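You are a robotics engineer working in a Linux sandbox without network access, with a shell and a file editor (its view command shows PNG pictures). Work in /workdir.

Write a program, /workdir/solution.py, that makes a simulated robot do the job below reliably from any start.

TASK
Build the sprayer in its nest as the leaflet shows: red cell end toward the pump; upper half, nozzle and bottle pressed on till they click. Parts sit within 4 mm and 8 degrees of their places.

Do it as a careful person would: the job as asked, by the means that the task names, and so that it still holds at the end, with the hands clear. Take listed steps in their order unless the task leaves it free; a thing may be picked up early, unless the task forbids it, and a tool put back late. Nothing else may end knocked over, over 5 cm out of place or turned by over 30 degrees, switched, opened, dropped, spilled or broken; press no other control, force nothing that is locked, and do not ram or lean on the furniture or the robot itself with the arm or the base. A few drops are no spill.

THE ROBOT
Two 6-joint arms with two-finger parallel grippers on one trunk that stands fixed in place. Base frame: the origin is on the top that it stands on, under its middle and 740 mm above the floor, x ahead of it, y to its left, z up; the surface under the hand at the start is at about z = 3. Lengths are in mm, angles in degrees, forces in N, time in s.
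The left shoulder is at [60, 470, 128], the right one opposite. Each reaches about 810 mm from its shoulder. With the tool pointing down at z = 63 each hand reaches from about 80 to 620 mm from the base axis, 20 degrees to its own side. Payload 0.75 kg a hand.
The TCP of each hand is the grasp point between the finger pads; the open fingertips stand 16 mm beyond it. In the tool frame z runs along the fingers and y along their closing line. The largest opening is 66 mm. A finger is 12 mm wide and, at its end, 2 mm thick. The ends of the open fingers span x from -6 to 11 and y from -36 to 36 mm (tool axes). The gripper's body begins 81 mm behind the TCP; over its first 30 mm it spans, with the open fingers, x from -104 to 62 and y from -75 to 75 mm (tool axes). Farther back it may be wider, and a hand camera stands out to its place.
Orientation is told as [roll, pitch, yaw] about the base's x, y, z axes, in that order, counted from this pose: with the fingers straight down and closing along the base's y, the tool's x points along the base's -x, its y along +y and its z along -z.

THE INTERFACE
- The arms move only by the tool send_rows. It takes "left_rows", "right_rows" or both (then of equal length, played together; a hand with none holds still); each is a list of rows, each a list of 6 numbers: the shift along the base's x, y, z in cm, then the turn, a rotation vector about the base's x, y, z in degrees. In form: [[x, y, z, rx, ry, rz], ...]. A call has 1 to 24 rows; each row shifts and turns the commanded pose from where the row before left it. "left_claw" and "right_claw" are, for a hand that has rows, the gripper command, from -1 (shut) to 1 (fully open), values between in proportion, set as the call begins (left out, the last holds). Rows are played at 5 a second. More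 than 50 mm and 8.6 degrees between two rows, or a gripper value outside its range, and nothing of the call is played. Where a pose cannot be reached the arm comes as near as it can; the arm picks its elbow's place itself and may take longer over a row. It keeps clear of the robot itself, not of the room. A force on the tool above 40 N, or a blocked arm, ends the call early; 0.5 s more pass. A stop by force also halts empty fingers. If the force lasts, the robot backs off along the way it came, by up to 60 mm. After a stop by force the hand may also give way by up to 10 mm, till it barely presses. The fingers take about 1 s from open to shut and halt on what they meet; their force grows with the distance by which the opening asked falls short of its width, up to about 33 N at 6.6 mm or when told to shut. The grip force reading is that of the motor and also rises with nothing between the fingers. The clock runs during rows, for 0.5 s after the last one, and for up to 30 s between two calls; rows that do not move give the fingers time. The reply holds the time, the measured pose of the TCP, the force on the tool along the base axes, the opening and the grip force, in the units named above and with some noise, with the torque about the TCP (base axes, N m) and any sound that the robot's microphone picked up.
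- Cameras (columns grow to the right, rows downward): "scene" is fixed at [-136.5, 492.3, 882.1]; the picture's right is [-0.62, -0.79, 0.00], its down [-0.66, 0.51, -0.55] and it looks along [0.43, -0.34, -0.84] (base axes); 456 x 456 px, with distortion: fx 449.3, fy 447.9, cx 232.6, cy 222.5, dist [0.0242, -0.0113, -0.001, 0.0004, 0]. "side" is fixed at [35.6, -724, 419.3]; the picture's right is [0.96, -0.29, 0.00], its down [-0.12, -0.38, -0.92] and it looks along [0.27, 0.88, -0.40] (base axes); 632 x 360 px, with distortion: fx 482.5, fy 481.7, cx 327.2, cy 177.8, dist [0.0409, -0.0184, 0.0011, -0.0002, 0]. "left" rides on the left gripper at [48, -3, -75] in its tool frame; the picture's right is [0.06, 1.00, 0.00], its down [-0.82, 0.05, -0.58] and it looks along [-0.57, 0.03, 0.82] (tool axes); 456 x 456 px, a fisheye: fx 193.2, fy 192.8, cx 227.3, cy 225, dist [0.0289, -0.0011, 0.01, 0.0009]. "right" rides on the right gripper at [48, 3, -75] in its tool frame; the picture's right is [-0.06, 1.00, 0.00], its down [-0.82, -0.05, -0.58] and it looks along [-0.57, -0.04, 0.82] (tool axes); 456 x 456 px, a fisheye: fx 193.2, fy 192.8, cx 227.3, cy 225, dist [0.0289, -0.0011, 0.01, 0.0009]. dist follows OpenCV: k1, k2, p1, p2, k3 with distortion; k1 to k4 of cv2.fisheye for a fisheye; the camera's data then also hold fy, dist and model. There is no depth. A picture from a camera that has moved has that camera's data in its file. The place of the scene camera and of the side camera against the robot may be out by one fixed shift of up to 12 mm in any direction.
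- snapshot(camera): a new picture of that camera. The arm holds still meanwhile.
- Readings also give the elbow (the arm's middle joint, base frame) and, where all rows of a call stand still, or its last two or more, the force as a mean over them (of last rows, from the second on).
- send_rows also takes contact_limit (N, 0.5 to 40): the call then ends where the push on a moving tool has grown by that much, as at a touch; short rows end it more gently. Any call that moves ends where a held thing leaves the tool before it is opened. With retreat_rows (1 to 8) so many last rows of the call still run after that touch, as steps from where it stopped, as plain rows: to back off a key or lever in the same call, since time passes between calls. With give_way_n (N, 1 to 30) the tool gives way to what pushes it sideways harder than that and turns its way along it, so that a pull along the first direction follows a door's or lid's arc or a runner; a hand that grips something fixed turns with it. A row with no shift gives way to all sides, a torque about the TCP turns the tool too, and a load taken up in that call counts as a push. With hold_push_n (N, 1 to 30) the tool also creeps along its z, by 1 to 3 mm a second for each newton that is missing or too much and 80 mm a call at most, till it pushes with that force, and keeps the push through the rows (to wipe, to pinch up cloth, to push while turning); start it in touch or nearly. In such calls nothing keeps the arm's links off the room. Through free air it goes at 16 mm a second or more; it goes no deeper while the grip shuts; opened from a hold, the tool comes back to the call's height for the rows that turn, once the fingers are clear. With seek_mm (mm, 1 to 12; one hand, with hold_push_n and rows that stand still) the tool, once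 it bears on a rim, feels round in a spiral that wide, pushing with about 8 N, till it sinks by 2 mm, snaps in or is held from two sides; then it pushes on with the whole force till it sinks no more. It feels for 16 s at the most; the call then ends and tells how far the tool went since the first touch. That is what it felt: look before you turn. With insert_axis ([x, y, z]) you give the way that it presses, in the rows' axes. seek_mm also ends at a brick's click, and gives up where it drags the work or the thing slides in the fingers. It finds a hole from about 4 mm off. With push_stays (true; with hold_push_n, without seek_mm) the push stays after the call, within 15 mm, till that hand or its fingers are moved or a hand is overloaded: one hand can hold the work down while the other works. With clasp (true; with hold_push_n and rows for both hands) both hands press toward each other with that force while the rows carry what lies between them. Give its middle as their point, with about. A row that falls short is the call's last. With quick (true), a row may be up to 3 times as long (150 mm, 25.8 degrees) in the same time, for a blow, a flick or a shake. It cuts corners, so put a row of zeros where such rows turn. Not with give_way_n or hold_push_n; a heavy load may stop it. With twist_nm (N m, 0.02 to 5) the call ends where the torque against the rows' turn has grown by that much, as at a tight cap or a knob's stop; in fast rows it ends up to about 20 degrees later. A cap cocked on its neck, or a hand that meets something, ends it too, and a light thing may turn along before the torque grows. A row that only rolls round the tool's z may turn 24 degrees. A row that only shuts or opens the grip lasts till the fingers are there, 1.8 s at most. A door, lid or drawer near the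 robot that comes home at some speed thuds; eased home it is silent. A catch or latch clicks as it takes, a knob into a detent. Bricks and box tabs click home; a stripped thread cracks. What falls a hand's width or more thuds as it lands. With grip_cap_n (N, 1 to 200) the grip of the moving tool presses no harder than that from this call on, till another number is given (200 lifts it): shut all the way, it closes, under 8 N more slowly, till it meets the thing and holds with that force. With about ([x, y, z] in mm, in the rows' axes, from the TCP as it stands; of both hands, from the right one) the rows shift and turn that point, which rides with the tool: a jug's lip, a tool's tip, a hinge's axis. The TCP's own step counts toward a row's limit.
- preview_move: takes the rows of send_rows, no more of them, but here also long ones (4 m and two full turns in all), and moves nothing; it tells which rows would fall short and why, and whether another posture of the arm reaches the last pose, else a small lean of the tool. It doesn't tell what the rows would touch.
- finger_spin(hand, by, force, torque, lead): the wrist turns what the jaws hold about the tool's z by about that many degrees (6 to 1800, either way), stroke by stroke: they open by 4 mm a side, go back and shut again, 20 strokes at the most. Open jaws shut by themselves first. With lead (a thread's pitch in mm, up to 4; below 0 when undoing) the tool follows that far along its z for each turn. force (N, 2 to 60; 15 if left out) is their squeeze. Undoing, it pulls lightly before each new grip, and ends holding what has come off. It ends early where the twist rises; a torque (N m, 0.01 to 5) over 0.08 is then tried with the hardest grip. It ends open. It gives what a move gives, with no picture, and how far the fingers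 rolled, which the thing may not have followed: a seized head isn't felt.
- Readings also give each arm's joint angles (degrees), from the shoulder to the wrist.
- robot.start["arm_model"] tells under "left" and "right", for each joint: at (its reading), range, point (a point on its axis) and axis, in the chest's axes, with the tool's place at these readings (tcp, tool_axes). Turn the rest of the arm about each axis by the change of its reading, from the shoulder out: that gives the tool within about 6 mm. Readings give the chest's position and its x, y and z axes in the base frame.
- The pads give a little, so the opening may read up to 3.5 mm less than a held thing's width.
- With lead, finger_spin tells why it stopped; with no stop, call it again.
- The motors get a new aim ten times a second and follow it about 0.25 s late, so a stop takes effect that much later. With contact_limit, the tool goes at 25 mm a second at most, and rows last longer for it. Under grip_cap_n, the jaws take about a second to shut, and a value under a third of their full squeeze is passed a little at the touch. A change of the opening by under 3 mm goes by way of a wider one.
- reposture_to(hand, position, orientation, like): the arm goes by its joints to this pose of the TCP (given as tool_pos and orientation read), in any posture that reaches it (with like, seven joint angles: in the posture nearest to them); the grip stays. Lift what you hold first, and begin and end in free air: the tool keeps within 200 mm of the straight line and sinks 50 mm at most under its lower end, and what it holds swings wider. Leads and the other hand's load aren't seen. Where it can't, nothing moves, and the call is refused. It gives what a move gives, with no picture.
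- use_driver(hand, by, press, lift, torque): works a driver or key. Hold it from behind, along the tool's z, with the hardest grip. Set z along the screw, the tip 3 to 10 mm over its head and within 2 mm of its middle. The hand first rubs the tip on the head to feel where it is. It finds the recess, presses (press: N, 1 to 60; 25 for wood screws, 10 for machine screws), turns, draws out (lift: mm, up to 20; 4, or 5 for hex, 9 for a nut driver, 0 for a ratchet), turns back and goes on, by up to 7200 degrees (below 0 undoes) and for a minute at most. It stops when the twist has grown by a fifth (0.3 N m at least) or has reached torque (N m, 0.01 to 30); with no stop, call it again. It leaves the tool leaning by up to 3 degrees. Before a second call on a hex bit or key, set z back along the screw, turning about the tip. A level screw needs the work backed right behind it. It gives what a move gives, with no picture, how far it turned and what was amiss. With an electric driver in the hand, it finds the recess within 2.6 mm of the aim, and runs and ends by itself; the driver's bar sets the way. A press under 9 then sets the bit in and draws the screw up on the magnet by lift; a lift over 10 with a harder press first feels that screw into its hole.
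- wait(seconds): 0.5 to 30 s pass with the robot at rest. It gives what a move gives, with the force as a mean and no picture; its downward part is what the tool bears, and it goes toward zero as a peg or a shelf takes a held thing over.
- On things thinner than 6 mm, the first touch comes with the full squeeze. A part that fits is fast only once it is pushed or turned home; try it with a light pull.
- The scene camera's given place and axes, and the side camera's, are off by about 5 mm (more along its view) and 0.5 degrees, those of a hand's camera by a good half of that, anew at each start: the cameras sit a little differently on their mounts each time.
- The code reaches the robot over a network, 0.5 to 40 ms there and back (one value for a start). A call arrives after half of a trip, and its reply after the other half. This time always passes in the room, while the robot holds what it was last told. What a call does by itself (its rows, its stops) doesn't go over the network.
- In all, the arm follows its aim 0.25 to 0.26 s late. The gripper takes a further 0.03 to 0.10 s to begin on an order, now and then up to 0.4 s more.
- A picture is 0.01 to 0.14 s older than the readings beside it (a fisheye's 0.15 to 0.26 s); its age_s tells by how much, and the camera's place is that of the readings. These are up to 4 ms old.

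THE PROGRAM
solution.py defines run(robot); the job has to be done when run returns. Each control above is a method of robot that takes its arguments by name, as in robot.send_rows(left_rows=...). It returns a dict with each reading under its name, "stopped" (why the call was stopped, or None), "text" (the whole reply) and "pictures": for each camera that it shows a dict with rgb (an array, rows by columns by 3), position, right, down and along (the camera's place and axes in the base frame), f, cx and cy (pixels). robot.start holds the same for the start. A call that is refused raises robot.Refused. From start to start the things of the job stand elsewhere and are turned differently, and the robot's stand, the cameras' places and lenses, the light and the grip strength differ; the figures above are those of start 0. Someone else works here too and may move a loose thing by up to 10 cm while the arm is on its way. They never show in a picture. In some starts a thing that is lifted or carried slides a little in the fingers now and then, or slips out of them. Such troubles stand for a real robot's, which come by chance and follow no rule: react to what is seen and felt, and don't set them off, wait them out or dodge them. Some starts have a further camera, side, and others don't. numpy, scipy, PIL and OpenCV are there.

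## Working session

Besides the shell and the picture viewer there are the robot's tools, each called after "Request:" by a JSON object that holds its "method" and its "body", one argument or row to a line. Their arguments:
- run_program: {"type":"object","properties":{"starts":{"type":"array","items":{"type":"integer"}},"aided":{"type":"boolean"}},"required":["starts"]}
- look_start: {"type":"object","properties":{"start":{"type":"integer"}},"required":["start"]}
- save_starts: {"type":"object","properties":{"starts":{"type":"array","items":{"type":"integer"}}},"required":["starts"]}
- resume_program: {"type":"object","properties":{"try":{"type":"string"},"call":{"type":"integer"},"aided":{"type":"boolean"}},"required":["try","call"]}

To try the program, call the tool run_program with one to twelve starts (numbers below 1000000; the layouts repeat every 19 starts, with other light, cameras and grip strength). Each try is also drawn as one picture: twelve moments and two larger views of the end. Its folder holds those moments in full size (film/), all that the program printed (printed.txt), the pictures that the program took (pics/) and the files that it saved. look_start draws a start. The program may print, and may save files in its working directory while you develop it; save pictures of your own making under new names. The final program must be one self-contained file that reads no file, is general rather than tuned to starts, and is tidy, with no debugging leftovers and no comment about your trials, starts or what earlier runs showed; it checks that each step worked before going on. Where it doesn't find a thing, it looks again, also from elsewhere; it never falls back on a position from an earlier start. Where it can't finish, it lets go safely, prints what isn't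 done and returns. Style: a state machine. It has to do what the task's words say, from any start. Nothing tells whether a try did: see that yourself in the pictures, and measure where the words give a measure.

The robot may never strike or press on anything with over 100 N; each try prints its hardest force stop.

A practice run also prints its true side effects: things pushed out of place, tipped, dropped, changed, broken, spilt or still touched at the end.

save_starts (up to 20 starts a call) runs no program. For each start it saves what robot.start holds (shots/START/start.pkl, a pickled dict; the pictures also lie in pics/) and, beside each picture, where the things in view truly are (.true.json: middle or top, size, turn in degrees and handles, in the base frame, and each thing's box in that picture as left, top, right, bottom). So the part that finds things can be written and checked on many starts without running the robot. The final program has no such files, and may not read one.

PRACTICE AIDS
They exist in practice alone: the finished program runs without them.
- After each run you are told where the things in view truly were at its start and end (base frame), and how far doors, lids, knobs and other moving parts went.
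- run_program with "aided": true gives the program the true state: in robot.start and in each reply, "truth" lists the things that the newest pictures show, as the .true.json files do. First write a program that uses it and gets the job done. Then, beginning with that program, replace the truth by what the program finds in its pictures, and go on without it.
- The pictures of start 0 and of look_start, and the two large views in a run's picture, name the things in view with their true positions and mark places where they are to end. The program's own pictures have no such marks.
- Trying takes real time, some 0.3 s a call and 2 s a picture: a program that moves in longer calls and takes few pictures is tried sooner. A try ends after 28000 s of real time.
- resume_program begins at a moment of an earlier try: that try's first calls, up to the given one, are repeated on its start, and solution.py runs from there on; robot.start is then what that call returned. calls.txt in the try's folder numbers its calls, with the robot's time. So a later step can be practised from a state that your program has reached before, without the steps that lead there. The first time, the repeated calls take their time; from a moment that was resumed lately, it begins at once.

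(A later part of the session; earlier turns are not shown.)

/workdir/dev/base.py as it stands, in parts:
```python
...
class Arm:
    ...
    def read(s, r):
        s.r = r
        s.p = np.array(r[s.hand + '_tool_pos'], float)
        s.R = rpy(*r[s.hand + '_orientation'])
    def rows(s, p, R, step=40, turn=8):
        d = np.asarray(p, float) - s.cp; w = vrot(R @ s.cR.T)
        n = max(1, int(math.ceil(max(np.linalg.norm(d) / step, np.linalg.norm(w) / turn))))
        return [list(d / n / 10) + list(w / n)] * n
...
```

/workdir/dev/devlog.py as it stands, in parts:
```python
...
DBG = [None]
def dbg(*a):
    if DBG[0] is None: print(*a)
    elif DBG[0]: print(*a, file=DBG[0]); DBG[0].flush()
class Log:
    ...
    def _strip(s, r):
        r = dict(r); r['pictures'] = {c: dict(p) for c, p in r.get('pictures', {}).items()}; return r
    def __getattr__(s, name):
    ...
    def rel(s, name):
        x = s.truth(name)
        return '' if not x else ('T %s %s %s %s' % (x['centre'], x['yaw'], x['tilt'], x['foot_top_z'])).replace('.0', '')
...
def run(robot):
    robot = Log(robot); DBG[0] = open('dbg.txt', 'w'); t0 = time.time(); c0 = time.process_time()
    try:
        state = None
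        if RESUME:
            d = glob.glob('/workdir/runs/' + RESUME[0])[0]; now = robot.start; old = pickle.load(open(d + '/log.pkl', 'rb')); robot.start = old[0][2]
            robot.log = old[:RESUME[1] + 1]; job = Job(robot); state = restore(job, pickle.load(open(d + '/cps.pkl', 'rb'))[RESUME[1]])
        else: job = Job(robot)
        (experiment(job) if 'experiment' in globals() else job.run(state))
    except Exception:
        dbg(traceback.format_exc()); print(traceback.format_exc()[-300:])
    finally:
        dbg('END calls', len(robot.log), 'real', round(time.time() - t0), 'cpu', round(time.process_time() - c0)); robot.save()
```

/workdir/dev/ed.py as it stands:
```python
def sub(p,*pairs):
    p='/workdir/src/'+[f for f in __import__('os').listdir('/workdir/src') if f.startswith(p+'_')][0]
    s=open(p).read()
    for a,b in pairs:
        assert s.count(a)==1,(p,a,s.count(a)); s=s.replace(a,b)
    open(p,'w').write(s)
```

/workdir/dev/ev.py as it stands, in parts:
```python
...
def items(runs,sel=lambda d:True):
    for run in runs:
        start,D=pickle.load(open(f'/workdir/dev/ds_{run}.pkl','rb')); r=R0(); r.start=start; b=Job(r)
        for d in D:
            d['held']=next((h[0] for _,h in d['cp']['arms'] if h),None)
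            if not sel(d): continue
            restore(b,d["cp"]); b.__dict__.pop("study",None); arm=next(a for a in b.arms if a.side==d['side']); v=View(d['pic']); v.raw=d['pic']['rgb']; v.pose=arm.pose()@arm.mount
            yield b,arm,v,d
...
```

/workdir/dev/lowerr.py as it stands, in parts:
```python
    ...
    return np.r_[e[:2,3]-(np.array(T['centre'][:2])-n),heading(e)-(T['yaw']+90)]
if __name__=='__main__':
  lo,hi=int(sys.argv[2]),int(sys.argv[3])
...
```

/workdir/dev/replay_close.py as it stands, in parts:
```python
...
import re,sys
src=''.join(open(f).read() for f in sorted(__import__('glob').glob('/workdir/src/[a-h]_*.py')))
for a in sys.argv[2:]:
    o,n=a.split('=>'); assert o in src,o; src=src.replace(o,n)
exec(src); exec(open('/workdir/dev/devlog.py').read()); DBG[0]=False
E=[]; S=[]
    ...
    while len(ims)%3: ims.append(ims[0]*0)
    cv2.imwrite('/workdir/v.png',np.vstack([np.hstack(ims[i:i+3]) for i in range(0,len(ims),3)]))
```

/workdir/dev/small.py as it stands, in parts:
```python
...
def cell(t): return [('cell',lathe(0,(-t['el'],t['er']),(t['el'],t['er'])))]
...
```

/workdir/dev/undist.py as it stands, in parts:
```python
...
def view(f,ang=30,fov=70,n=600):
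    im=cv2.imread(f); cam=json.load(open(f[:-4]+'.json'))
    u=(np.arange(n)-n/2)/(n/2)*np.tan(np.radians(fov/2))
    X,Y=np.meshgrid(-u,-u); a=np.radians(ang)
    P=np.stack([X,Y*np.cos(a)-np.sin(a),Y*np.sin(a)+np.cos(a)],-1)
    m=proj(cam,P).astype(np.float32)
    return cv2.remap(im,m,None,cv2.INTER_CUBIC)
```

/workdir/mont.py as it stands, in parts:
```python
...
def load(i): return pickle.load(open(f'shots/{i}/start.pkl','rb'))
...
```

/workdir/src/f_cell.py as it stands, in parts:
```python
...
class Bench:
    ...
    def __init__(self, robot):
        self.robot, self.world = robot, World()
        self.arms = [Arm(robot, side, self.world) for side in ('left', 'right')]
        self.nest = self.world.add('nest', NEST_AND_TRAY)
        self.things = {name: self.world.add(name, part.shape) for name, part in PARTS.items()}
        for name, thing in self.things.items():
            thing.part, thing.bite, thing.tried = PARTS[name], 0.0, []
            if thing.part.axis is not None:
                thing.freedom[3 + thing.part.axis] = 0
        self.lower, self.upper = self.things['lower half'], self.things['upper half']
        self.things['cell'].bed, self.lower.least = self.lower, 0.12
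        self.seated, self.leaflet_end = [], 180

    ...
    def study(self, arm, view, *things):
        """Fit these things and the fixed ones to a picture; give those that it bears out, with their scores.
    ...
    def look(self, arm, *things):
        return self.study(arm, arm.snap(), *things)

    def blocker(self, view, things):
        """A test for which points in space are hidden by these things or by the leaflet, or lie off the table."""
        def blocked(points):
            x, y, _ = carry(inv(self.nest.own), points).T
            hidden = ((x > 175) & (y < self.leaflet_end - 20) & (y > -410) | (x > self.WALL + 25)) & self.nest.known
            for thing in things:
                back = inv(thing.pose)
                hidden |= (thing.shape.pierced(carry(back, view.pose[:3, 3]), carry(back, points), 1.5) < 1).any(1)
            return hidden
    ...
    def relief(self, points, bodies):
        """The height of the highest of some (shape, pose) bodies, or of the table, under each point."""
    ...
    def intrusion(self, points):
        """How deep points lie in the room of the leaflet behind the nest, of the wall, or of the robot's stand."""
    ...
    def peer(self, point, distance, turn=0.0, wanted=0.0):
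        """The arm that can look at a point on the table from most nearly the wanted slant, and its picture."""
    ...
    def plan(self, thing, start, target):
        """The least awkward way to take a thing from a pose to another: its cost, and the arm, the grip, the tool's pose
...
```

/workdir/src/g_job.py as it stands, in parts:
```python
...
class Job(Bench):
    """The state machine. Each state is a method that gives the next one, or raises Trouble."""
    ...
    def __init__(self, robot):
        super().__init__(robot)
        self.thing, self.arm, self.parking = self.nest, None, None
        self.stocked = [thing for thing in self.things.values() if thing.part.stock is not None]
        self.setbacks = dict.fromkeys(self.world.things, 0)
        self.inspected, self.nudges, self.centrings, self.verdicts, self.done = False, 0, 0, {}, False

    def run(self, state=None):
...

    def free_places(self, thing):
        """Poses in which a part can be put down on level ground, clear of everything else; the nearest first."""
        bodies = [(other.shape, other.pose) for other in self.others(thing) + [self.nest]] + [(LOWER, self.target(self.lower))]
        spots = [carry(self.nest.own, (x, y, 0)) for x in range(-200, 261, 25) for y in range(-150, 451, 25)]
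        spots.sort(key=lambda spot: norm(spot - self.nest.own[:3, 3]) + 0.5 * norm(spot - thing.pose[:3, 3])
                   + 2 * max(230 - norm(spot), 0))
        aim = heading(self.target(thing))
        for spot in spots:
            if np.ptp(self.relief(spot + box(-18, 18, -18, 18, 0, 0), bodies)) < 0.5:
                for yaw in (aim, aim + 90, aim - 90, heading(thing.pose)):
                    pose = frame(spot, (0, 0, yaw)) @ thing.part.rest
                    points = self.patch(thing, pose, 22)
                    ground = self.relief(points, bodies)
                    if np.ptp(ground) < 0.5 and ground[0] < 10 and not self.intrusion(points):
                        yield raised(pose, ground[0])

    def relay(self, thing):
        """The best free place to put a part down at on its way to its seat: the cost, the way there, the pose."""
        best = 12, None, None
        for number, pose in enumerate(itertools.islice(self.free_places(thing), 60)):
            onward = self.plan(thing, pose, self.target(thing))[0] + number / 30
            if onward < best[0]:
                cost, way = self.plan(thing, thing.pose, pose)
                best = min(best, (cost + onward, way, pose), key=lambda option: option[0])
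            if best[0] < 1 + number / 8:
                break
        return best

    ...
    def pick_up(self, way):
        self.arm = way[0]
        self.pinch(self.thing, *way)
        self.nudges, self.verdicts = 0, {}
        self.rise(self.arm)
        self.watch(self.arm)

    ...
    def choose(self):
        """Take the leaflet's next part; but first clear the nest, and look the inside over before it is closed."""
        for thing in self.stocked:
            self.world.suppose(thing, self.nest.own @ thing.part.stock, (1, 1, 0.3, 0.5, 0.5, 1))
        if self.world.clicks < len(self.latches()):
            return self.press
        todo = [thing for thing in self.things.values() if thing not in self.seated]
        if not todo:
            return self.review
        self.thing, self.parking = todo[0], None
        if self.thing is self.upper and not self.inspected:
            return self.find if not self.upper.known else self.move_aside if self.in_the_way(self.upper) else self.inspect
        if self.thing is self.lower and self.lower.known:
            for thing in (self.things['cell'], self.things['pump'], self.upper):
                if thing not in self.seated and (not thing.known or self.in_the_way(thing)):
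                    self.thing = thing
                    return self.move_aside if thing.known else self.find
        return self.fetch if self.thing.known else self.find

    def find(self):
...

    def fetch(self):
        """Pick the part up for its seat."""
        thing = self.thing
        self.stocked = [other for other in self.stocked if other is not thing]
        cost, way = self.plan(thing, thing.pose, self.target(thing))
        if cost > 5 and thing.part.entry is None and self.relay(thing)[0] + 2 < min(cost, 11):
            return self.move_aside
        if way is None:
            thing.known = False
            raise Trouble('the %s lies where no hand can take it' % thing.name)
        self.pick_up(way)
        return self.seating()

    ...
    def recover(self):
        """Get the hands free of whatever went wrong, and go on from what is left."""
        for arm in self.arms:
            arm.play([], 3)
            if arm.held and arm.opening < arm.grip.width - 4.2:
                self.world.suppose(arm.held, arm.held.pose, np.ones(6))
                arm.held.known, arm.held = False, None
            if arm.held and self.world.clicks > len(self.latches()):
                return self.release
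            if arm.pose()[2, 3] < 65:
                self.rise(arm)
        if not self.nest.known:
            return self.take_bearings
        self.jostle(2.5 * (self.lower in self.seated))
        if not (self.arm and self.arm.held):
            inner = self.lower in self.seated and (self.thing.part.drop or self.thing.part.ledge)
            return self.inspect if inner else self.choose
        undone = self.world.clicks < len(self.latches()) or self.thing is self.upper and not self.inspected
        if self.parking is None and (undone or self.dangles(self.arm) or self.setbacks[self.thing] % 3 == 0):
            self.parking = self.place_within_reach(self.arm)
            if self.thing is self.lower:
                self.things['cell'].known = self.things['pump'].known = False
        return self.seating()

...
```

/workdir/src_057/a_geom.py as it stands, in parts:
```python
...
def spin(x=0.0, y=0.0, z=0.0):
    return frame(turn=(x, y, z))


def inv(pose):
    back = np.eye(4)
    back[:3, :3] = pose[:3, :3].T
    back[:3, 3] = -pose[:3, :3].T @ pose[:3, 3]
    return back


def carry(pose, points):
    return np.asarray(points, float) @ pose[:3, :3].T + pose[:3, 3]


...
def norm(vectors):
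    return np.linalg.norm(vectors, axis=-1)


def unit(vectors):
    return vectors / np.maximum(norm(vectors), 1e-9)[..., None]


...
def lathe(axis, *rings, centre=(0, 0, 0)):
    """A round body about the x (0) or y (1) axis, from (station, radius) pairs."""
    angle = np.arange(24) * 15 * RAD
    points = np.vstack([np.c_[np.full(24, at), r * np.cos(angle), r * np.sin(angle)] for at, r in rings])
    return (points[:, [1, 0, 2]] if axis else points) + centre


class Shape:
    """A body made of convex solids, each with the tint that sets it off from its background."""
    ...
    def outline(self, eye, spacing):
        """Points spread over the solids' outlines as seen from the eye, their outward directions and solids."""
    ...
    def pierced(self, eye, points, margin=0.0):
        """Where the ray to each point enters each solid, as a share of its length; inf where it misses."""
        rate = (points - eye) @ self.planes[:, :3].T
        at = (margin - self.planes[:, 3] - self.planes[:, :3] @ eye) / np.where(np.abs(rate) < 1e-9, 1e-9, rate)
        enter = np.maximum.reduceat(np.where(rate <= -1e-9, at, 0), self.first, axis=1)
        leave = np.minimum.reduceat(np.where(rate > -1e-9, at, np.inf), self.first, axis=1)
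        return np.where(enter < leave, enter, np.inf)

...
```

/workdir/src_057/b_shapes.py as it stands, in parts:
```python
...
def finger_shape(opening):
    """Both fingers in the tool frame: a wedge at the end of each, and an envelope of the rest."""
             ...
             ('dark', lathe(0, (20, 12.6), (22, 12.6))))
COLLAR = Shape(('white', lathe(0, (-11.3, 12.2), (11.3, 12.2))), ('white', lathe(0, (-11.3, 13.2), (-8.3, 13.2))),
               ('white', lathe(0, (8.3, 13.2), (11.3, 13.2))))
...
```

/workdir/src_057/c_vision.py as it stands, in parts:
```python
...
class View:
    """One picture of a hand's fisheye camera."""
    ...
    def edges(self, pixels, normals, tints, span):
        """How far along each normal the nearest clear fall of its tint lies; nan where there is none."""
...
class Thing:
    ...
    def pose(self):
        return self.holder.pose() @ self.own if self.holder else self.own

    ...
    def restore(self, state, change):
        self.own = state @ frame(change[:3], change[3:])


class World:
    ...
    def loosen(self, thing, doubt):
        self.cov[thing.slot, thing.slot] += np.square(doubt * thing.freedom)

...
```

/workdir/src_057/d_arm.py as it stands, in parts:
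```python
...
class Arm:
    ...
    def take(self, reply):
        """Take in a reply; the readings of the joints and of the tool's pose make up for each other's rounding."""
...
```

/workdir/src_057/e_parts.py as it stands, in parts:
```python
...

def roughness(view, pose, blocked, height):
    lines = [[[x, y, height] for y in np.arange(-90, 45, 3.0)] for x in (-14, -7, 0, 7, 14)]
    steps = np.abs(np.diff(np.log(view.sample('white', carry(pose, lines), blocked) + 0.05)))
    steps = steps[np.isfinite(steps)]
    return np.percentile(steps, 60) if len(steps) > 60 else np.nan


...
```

```bash
cd /workdir; cat > dev/roll_test.py <<'EOF'
import re,sys,glob
src=''.join(open(f).read() for f in sorted(glob.glob('/workdir/src/[a-h]_*.py'))); exec(src); exec(open('/workdir/dev/devlog.py').read()); DBG[0]=False
PIPES = Shape(('', lathe(0, (-30, 12.4), (29.5, 12.4))), ('white', lathe(0, (28, 2.2), (39.8, 2.2), centre=(0, 5.6, 0))),
              ('any', lathe(0, (28, 2.9), (46, 2.9), centre=(0, -3.2, 0))),
              ('any', lathe(0, (45.4, 5.3), (59, 5.3), (62.6, 3.8), centre=(0, -3.2, 0))))
P=dict(span=2,sig=0.5,base=0.3,w=2,sh=1.5)
for a in sys.argv[1:]:
    k,v=a.split('='); P[k]=float(v)
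def match(view, pose, blocked):
    eye = carry(inv(pose), view.pose[:3, 3])
    points, out, solids = PIPES.outline(eye, 0.005)
    shows = ~(PIPES.pierced(eye, points + 0.8 * out) < 1).any(1) & ~blocked(carry(pose, points))
    pixels, tints = view.pixels(carry(pose, points[shows])), PIPES.tints[solids[shows]]
    normals = unit(view.pixels(carry(pose, (points + 0.1 * out)[shows])) - pixels)
    misfit = np.nan_to_num(view.edges(pixels, normals, tints, P['span']), nan=9)
    s=np.linspace(-P['sh'],P['sh'],7); shifts = np.array(list(itertools.product(s,s)))
    hits = np.exp(-0.5 * ((misfit - shifts @ normals.T) / P['sig']) ** 2) - P['base']
    return (hits @ np.where(tints == 'white', P['w'], 1) - 2 * norm(shifts) ** 2).max()
def scores(view,pose,blocked): return np.array([match(view,pose@spin(x=r),blocked) for r in range(-150,181,30)])
if __name__=='__main__':
  for run,r0 in [('058_start114',90)]:
    d='/workdir/runs/'+run; L=pickle.load(open(d+'/log.pkl','rb')); rec=pickle.load(open(d+'/rec.pkl','rb')); S={}
    for cyc,side,i,vp,pp,ap,sc in rec:
        if not sc: continue
        v=View(L[i][2]['pictures'][L[i][1]['camera']]); v.pose=vp; F=finger_shape(66)
        bl=lambda pts:(F.pierced(carry(inv(ap),vp[:3,3]),carry(inv(ap),pts),1.5)<1).any(1)
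        s=scores(v,pp,bl); S.setdefault(cyc,[]).append(s)
    for c,s in S.items():
        t=s[0]+s[1]; print(r0-30*c,'->',[30*int(x.argmax())-150 for x in s],30*t.argmax()-150,t.round().astype(int))
EOF
python dev/roll_test.py
```

```text
90 -> [90, 60, 60] 90 [-19  -3   6 -57   0  -7 -13  37  43 -32   6 -12]
60 -> [-150, 60, 90] 60 [-12 -42   5 -24   2   5  20  39  39  -9 -31 -46]
30 -> [60, 30, 30] 30 [-32  -2   1 -12 -16  38  57  53 -21 -10 -36 -54]
0 -> [-60, 30, 0] 30 [-32 -36  20  34  35  32  73  20  -2 -12 -39 -38]
-30 -> [-30, 90, 0] -30 [  2 -24  -9  37  67  23  -1 -27  50   7 -50 -26]
-60 -> [-30, -60, -90] -60 [-17  42  23  74  34  31  -7  12  -5  -6 -32 -37]
-90 -> [60, 150, -90] -90 [ 13  42  50 -22  -1 -13 -18  24   1 -33   9  -1]
-120 -> [-120, -150, -120] -150 [ 45  25 -15 -10 -10 -29  -5 -54 -12 -13  -9   9]
-150 -> [-150, -120, 180] -150 [ 46  10 -10  -7 -30 -42   5 -12 -16  -6   4  29]
```

```bash
cd /workdir; cat > /tmp/rv.py <<'EOF'
import sys; sys.argv=sys.argv[:1]
ns={'__name__':'x'}; exec(open('/workdir/dev/roll_test.py').read(),ns); globals().update({k:v for k,v in ns.items() if k!='__name__'})
d='/workdir/runs/058_start114'; L=pickle.load(open(d+'/log.pkl','rb')); rec=pickle.load(open(d+'/rec.pkl','rb')); rows={1:[],-1:[],0:[]}
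for cyc,side,i,vp,pp,ap,sc in rec:
    if not sc: continue
    raw=L[i][2]['pictures'][L[i][1]['camera']]; v=View(raw); v.pose=vp; pose=pp@spin(x=90-30*cyc)
    c=v.pixels(carry(pp,(42,0,0))); x0,y0=(c-30).round().astype(int); im=cv2.resize(raw['rgb'][y0:y0+60,x0:x0+60,::-1],None,fx=3.5,fy=3.5,interpolation=cv2.INTER_CUBIC)
    eye=carry(inv(pose),vp[:3,3]); p,o,s=PIPES.outline(eye,0.012); sh=~(PIPES.pierced(eye,p+0.8*o)<1).any(1)
    for q in (v.pixels(carry(pose,p[sh]))-[x0,y0]+0.5)*3.5: cv2.circle(im,tuple(q.astype(int)),1,(0,0,255),-1)
    cv2.putText(im,'%d'%(90-30*cyc),(3,15),0,0.5,(0,255,0),1); rows[side].append(im)
cv2.imwrite('/workdir/v.png',np.vstack([np.hstack(r) for r in rows.values()]))
EOF
python /tmp/rv.py
```

```text
(no output)
```

View /workdir/v.png

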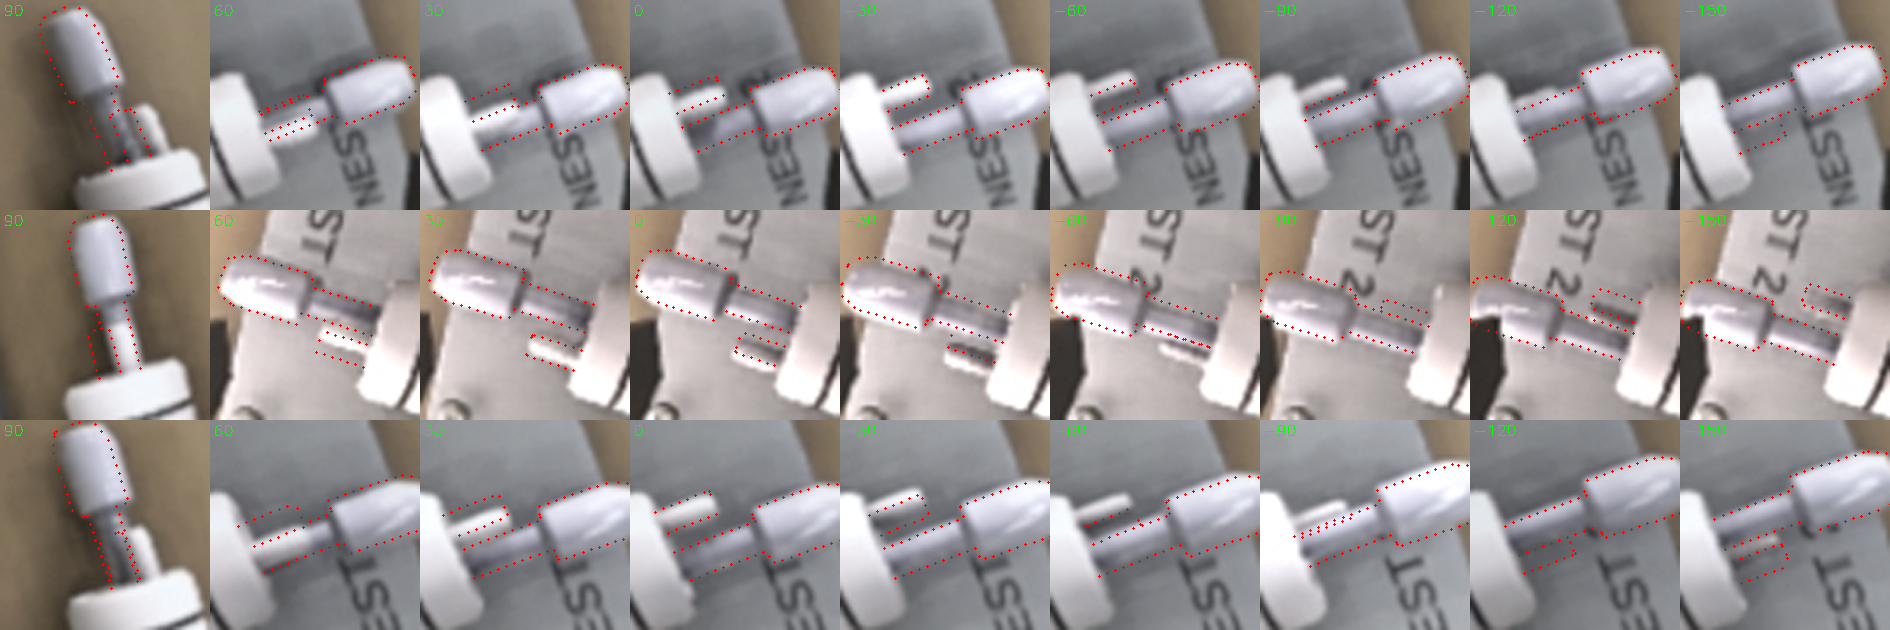

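```bash
cd /workdir; cat > /tmp/rf.py <<'EOF'
import sys; sys.argv=sys.argv[:1]
ns={'__name__':'x'}; exec(open('/workdir/dev/roll_test.py').read(),ns); globals().update({k:v for k,v in ns.items() if k!='__name__'})
d='/workdir/runs/058_start114'; L=pickle.load(open(d+'/log.pkl','rb')); rec=pickle.load(open(d+'/rec.pkl','rb')); V=[]
for cyc,side,i,vp,pp,ap,sc in rec:
    if not sc: continue
    v=View(L[i][2]['pictures'][L[i][1]['camera']]); v.pose=vp; V.append((v,pp@spin(x=90-30*cyc)))
def mk(p):
    ny,nz,nr,nl,sy,sz,sr,br=p
    return Shape(('', lathe(0, (-30, 12.4), (29.5, 12.4))), ('white', lathe(0, (28, nr), (nl, nr), centre=(0, ny, nz))),
              ('any', lathe(0, (28, sr), (46, sr), centre=(0, sy, sz))),
              ('any', lathe(0, (45.4, br), (59, br), (62.6, 3.8), centre=(0, sy, sz))))
def tot(p):
    ns['PIPES']=mk(p); return sum(match(v,pose,lambda q:np.zeros(len(q),bool)) for v,pose in V)
p=np.array([5.6,2,2.2,39.8,-3.2,0,2.9,5.3]); b=tot(p); print(b)
for step in (1,0.5,0.5,0.25,0.25):
    for k in range(8):
        for s in (1,-1):
            while True:
                q=p.copy(); q[k]+=s*step*(0.5 if k in(2,6,7) else 1); t=tot(q)
                if t>b: p,b=q,t
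                else: break
    print(p,b)
EOF
python /tmp/rf.py
```

```text
715.9746904166726
[ 5.6  3.   2.2 39.8 -3.2  0.   2.9  5.3] 1038.309618752339
[ 5.1  3.5  2.2 40.3 -3.2  0.5  2.9  5.3] 1266.0640901698257
[ 5.1  4.   2.2 40.3 -3.2  1.   2.9  5.3] 1342.157593299826
[ 5.1   4.25  2.2  40.3  -3.2   1.    2.9   5.3 ] 1387.4608994009152
[ 5.1   4.25  2.2  40.3  -3.2   1.    2.9   5.3 ] 1387.4608994009152
```

```bash
cd /workdir; sed -i 's/(39.8, 2.2), centre=(0, 5.6, 0)/(40.3, 2.2), centre=(0, 5.1, 4.2)/; s/centre=(0, -3.2, 0)/centre=(0, -3.2, 0.9)/g' dev/roll_test.py; python dev/roll_test.py; python dev/roll_test.py sh=0.9 | cut -c1-120
```

```text
90 -> [90, 90, 90] 90 [-10  -7 -16 -60 -11  -2  23  19 129 -21 -21 -40]
60 -> [60, 60, 60] 60 [-44 -39 -26   1 -42 -28  27  97  -3 -44 -30   3]
30 -> [30, 30, 30] 30 [-35 -13   3   4 -17  15  96   6  18 -40 -66 -52]
0 -> [0, 0, 0] 0 [-29   3 -15 -23  11 102  25  26  14 -45 -31 -50]
-30 -> [-30, -30, -30] -30 [-27 -12  29  45 120  38 -15   8 -26 -14 -29   8]
-60 -> [-60, -60, -60] -60 [-18 -30  25 110  34   2   5  15 -35 -20 -12 -32]
-90 -> [-90, -90, -90] -90 [  6  30  90  -9 -26 -38  -5  -8 -23 -32 -29 -12]
-120 -> [-120, 180, -120] -120 [ 17  68  -6 -24  -7  13 -35 -43  -2 -20  18  33]
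-150 -> [-150, -120, -150] -120 [ 58  71 -20 -27 -24  15 -49 -51 -31   1  -5  19]
90 -> [90, 90, 90] 90 [ -8 -19 -16 -60 -12   1  -2   2 129 -28 -19 -43]
60 -> [60, 60, 60] 60 [-44 -42 -38   1 -47 -32  21 100  -4 -43 -29   2]
30 -> [30, 30, 30] 30 [-34 -19   4   5 -19  11  98   3  13 -40 -67 -52]
0 -> [0, 0, 0] 0 [-28   5 -16 -23  11 106  22  26  15 -44 -31 -50]
-30 -> [-30, -30, -30] -30 [-26 -11  30  31 122  40 -16   4 -41 -11 -29   9]
-60 -> [-60, -60, -60] -60 [-18 -32  26 120  31 -25   6  15 -35 -19 -13 -31]
-90 -> [-90, -90, -90] -90 [-14  26  98  -8 -26 -41  -6 -26 -32 -31 -32 -16]
-120 -> [-120, 180, -120] -120 [ 19  70 -10 -25  -5  15 -36 -45 -12 -24  17  33]
-150 -> [-150, -120, -150] -120 [ 57  64 -24 -28 -23  15 -52 -49 -30   1  -6  18]
```

```bash
cd /workdir; cat > dev/roll_replay.py <<'EOF'
import sys
ns={'__name__':'x'}; exec(open('/workdir/dev/roll_test.py').read(),ns); globals().update({k:v for k,v in ns.items() if k!='__name__'})
class R:
    Refused=KeyError; log=[0]
    def note(s,v): s.view=v
    def snapshot(s,camera): return s.cur
CACHE='/tmp/roll_cache.pkl'
if not os.path.exists(CACHE):
    D=[]
    for d in sorted(glob.glob('/workdir/runs/05[01457]_*')):
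        L=pickle.load(open(d+'/log.pkl','rb')); C=pickle.load(open(d+'/cps.pkl','rb')); ks=sorted(C)
        for a,e in zip(ks,ks[1:]):
            if C[a]['tag'] not in('fetch','move_aside') or dict((x[1],y) for x,y in C[a]['job'][1])['thing'][1]!='pump': continue
            r=R(); r.start=L[0][2]; b=Job(r); restore(b,C[a]); A={x.side:x for x in b.arms}; n=0; vs=[]
            for i in range(a+1,e+1):
                nm,kw,rep=L[i]
                if nm=='send_rows': A['left' if 'left_rows' in kw else 'right'].take(rep)
                if nm=='snapshot':
                    r.cur=rep; arm=A[kw['camera']]
                    if n==0: b.world.loosen(b.thing,(2,2,.3,.3,.3,2))
                    ok=b.look(arm,b.thing).get(b.thing); n+=1
                    if ok: vs.append((rep['pictures'][kw['camera']],r.view.pose.copy(),b.thing.pose.copy(),arm.pose(),arm.opening)); t=[t for t in rep['truth'] if 'pump' in t['name']][0]
                    if n==2: break
            if len(vs)==2: D.append((d.split('/')[-1],a,t['tilt'],vs))
    pickle.dump(D,open(CACHE,'wb'))
D=pickle.load(open(CACHE,'rb')); M=[]
for d,a,tilt,vs in D:
    S=[]
    for pic,vp,pp,ap,op in vs:
        v=View(pic); v.pose=vp; F=finger_shape(op)
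        S.append(scores(v,pp,lambda pts:(F.pierced(carry(inv(ap),vp[:3,3]),carry(inv(ap),pts),1.5)<1).any(1)))
    t=S[0]+S[1]; m=t[5]-np.delete(t,5).max(); M.append(m if tilt<10 else 99)
    if tilt>10 or m<25: print(d,a,'tilt',tilt,[30*int(x.argmax())-150 for x in S],t.round().astype(int),'eye',carry(inv(pp),vp[:3,3]).round())
print(len(D),np.percentile(M,[5,10,25,50]))
EOF
python dev/roll_replay.py
```

```text
050_start66 45 tilt 55 [-60, -60] [-14 -24 -28  37 -10 -39 -42  -4 -14 -38 -28 -10] eye [-43.  -2. 102.]
050_start66 178 tilt 60 [-60, -60] [-18 -13  22  64 -25 -44 -49   2 -24 -28 -20 -13] eye [-49.  -1. 109.]
050_start68 141 tilt 0 [-30, 0] [ -6   0 -40 -14  77  72  30  45  -7 -55 -21 -15] eye [-23.   1. 110.]
050_start76 111 tilt 90 [90, 90] [-73 -78 -55  -2 -28 -76 -54 -26 106 -42 -80 -50] eye [64. -4. 99.]
050_start77 106 tilt 0 [0, 0] [-17 -22 -18 -22  56  81  24  26 -36 -32 -35 -23] eye [-40.   1. 105.]
051_start80 133 tilt 9 [0, 0] [-25   9  15  -7   3  44  29  16  24 -13 -17 -16] eye [-46.  -2. 107.]
051_start81 34 tilt 0 [-30, 0] [-30 -21 -27  -3   8  11 -22   0 -26 -28 -35 -30] eye [-43.   2.  97.]
051_start85 36 tilt 55 [-60, -60] [ -6 -13 -22  70  11 -41 -53   2  -5 -35 -23  -8] eye [-42.  -2. 103.]
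051_start85 370 tilt 48 [-60, -60] [ -5  11  -5  92  57 -21 -40  14  -8 -34 -14 -11] eye [-43.  -0. 110.]
051_start87 174 tilt 122 [120, 120] [-77 -32  36 -70 -72 -55 -14 -48 -40 113   3 -34] eye [58. -1. 97.]
054_start104 54 tilt 55 [-60, -60] [-10 -34 -29  45 -10 -52 -57   1  -6 -43 -38 -13] eye [-42.  -3.  98.]
054_start104 197 tilt 59 [-60, -60] [-15  -5 -11  57  -8 -39 -57  14 -23 -34 -19 -22] eye [-44.  -1. 106.]
054_start106 134 tilt 0 [0, 0] [ -5 -36 -65 -30 127 137  32  16 -55 -94 -70 -57] eye [ 65.  -5. 101.]
054_start91 149 tilt 0 [0, 0] [-14 -34   2 -14 -24  21 -27 -30  -5 -26 -35 -20] eye [-45.   2. 102.]
054_start92 89 tilt 0 [0, 0] [ -6  -5 -19 -18  52  69  25  19   6 -43 -20 -13] eye [-46.   1. 108.]
054_start93 12 tilt 0 [-30, 0] [-47  -5 -44 -31 127 139  45  17 -44 -83 -36 -64] eye [ 43.   2. 113.]
054_start93 132 tilt 0 [0, 90] [-24 -21 -12 -31   1  34  -1 -25  23 -29 -34 -14] eye [-45.  -2. 112.]
054_start95 91 tilt 90 [90, 90] [-74 -63 -35   1 -38 -70 -66 -48 136 -59 -71 -57] eye [75. -4. 92.]
054_start96 161 tilt 0 [0, 0] [-16 -19  -2 -15  68  79  21  29   2 -21 -30 -12] eye [-47.   3. 108.]
055_start100 34 tilt 0 [60, 60] [-22  -8 -20  -6   2 -12 -26  16 -20 -26 -19 -24] eye [-42.   2. 100.]
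055_start105 136 tilt 0 [0, 0] [-21 -17 -32 -22  41  63  26  28 -13 -47 -37 -23] eye [-46.   1. 107.]
055_start108 36 tilt 0 [90, 0] [-14 -19 -13 -15  -2  22  21   5  17 -16 -16  -9] eye [-44.  -2. 108.]
055_start108 151 tilt 0 [0, 0] [-17 -16   0 -22   6  32  22 -17  18 -12 -28 -22] eye [-46.  -2. 109.]
055_start109 207 tilt 120 [-150, -150] [ 66  62  15 -40 -40 -48 -20 -49 -41 -38  13  46] eye [-44.  -4. 108.]
055_start110 137 tilt 0 [60, 60] [-19 -10 -17 -12  28 -16 -12  38 -22 -28 -12 -26] eye [-40.   4. 100.]
055_start111 116 tilt 0 [0, 0] [ -5  -3 -31 -18  32  55  28  37   0 -42 -11 -15] eye [-41.   5.  95.]
055_start99 136 tilt 0 [0, 0] [ -5  -9 -20 -25  51  72  21  -4   1 -33 -18 -10] eye [-50.  -5. 112.]
057_start114 31 tilt 90 [90, 90] [-83 -62 -61  28 -81 -51 -52 -28 117 -50 -32 -41] eye [44. -2. 98.]
057_start114 129 tilt 90 [90, 90] [-12 -19 -15  -7 -30 -26 -28  11  52  -4 -11  -6] eye [-63.  -1.  95.]
057_start123 50 tilt 55 [-60, -60] [-24 -37 -30  49  -9 -54 -58   2 -14 -39 -48 -20] eye [-42.  -2. 104.]
057_start123 180 tilt 55 [-60, -60] [-28 -33  -6  63  -2 -43 -50  17 -28 -33 -40 -28] eye [-48.  -1. 103.]
81 [ 3.08 11.22 28.11 44.79]
```

```bash
cd /workdir; python - <<'EOF'
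exec(open('dev/ed.py').read())
sub('b',("""COLLAR = Shape(""","""PIPES = Shape(('', lathe(0, (-30, 12.4), (29.5, 12.4))), ('white', lathe(0, (28, 2.2), (40.3, 2.2), centre=(0, 5.1, 4.2))),
              ('any', lathe(0, (28, 2.9), (46, 2.9), centre=(0, -3.2, 0.9))),
              ('any', lathe(0, (45.4, 5.3), (59, 5.3), (62.6, 3.8), centre=(0, -3.2, 0.9))))
COLLAR = Shape("""))
sub('e',("""def roughness(""","""def pipes(view, pose, blocked):
    \"\"\"How well the edges of the pump's two pipes, which stand off its axis, match the picture.\"\"\"
    eye = carry(inv(pose), view.pose[:3, 3])
    points, out, solids = PIPES.outline(eye, 0.005)
    shows = ~(PIPES.pierced(eye, points + 0.8 * out) < 1).any(1) & ~blocked(carry(pose, points))
    pixels, tints = view.pixels(carry(pose, points[shows])), PIPES.tints[solids[shows]]
    normals = unit(view.pixels(carry(pose, (points + 0.1 * out)[shows])) - pixels)
    misfit = np.nan_to_num(view.edges(pixels, normals, tints, 2), nan=9)
    shifts = np.array(list(itertools.product(np.linspace(-1.2, 1.2, 7), repeat=2)))
    hits = np.exp(-2 * (misfit - shifts @ normals.T) ** 2) - 0.3
    return (hits @ np.where(tints == 'white', 2, 1) - 2 * norm(shifts) ** 2).max()


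def roughness("""))
sub('f',("""        self.lower, self.upper = self.things['lower half'], self.things['upper half']
        self.things['cell'].bed, self.lower.least = self.lower, 0.12
""","""        self.lower, self.upper, self.cell, self.pump = [self.things[name] for name in ('lower half', 'upper half', 'cell', 'pump')]
        self.cell.bed, self.lower.least = self.lower, 0.12
"""))
sub('g',("""        self.inspected, self.nudges, self.centrings, self.verdicts, self.done = False, 0, 0, {}, False
""","""        self.inspected, self.verdicts, self.done = False, {}, False
        self.nudges, self.turns, self.centrings = 0, 0, 0
"""),
("""    def free_places(self, thing):
        \"\"\"Poses in which a part can be put down on level ground, clear of everything else; the nearest first.\"\"\"
""","""    def free_places(self, thing, aside=0):
        \"\"\"Poses in which a part can be put down on level ground, clear of everything else; the nearest first.

        There is also room for a hand that leans over this far to the part's left.
        \"\"\"
"""),
("""                    if np.ptp(ground) < 0.5 and ground[0] < 10 and not self.intrusion(points):
""","""                    tallest = self.relief(points + aside * pose[:3, 1], bodies).max()
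                    if np.ptp(ground) < 0.5 and ground[0] < 10 and tallest < 14 and not self.intrusion(points):
"""),
("""    def relay(self, thing):
        \"\"\"The best free place to put a part down at on its way to its seat: the cost, the way there, the pose.\"\"\"
""","""    def relay(self, thing, roll=0):
        \"\"\"The best free place to put a part down at, rolled that far, on its way to its seat: cost, way there and pose.\"\"\"
"""),("itertools.islice(self.free_places(thing), 60)","itertools.islice(self.free_places(thing, -1.6 * roll), 60)"),
("cost, way = self.plan(thing, thing.pose, pose)","cost, way = self.plan(thing, thing.pose, pose @ spin(x=roll))"),
("(self.things['cell'], self.things['pump'], self.upper)","(self.cell, self.pump, self.upper)"),
("self.things['cell'].known = self.things['pump'].known = False","self.cell.known = self.pump.known = False"),
("        return self.fetch if self.thing.known else self.find\n","        return self.find if not self.thing.known else self.unroll if self.thing is self.pump else self.fetch\n"),
("""    def fetch(self):
""","""    def unroll(self):
        \"\"\"See how far the pump has rolled about its axis; if it has, pick it up to be set down one facet further back.\"\"\"
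        pump, rolls, merits = self.pump, np.arange(-150, 181, 30), np.zeros(12)
        for spot in ((55, 45, 0), (55, -45, 0), (90, 0, 0)):
            arm, view = self.peer(carry(pump.pose, spot), 140)
            if arm and pump in self.study(arm, view, pump):
                merits += [pipes(view, pump.pose @ spin(x=roll), self.blocker(view, [arm.fingers])) for roll in rolls]
            dbg('   rolls', merits.round().astype(int), self.robot.rel('pump'))  #DEV
            if np.diff(np.sort(merits))[-1] > 35:
                break
        if merits.max() > merits[rolls == 0] + 20 and self.turns < 12:
            back = -30 * np.sign(rolls[merits.argmax()])
            _, way, self.parking = self.relay(pump, back)
            if way:
                self.pick_up(way)
                pump.own, self.turns = pump.own @ spin(x=-back), self.turns + 1
                return self.park
        self.rolled = merits.max() > merits[rolls == 0] + 20  #DEV
        return self.fetch

    def fetch(self):
"""))
EOF
sed -i '/self.rolled = merits/d' src/g_job.py; ./mk.sh; rm -rf src_059; cp -r src src_059
```

```text
(no output)
```

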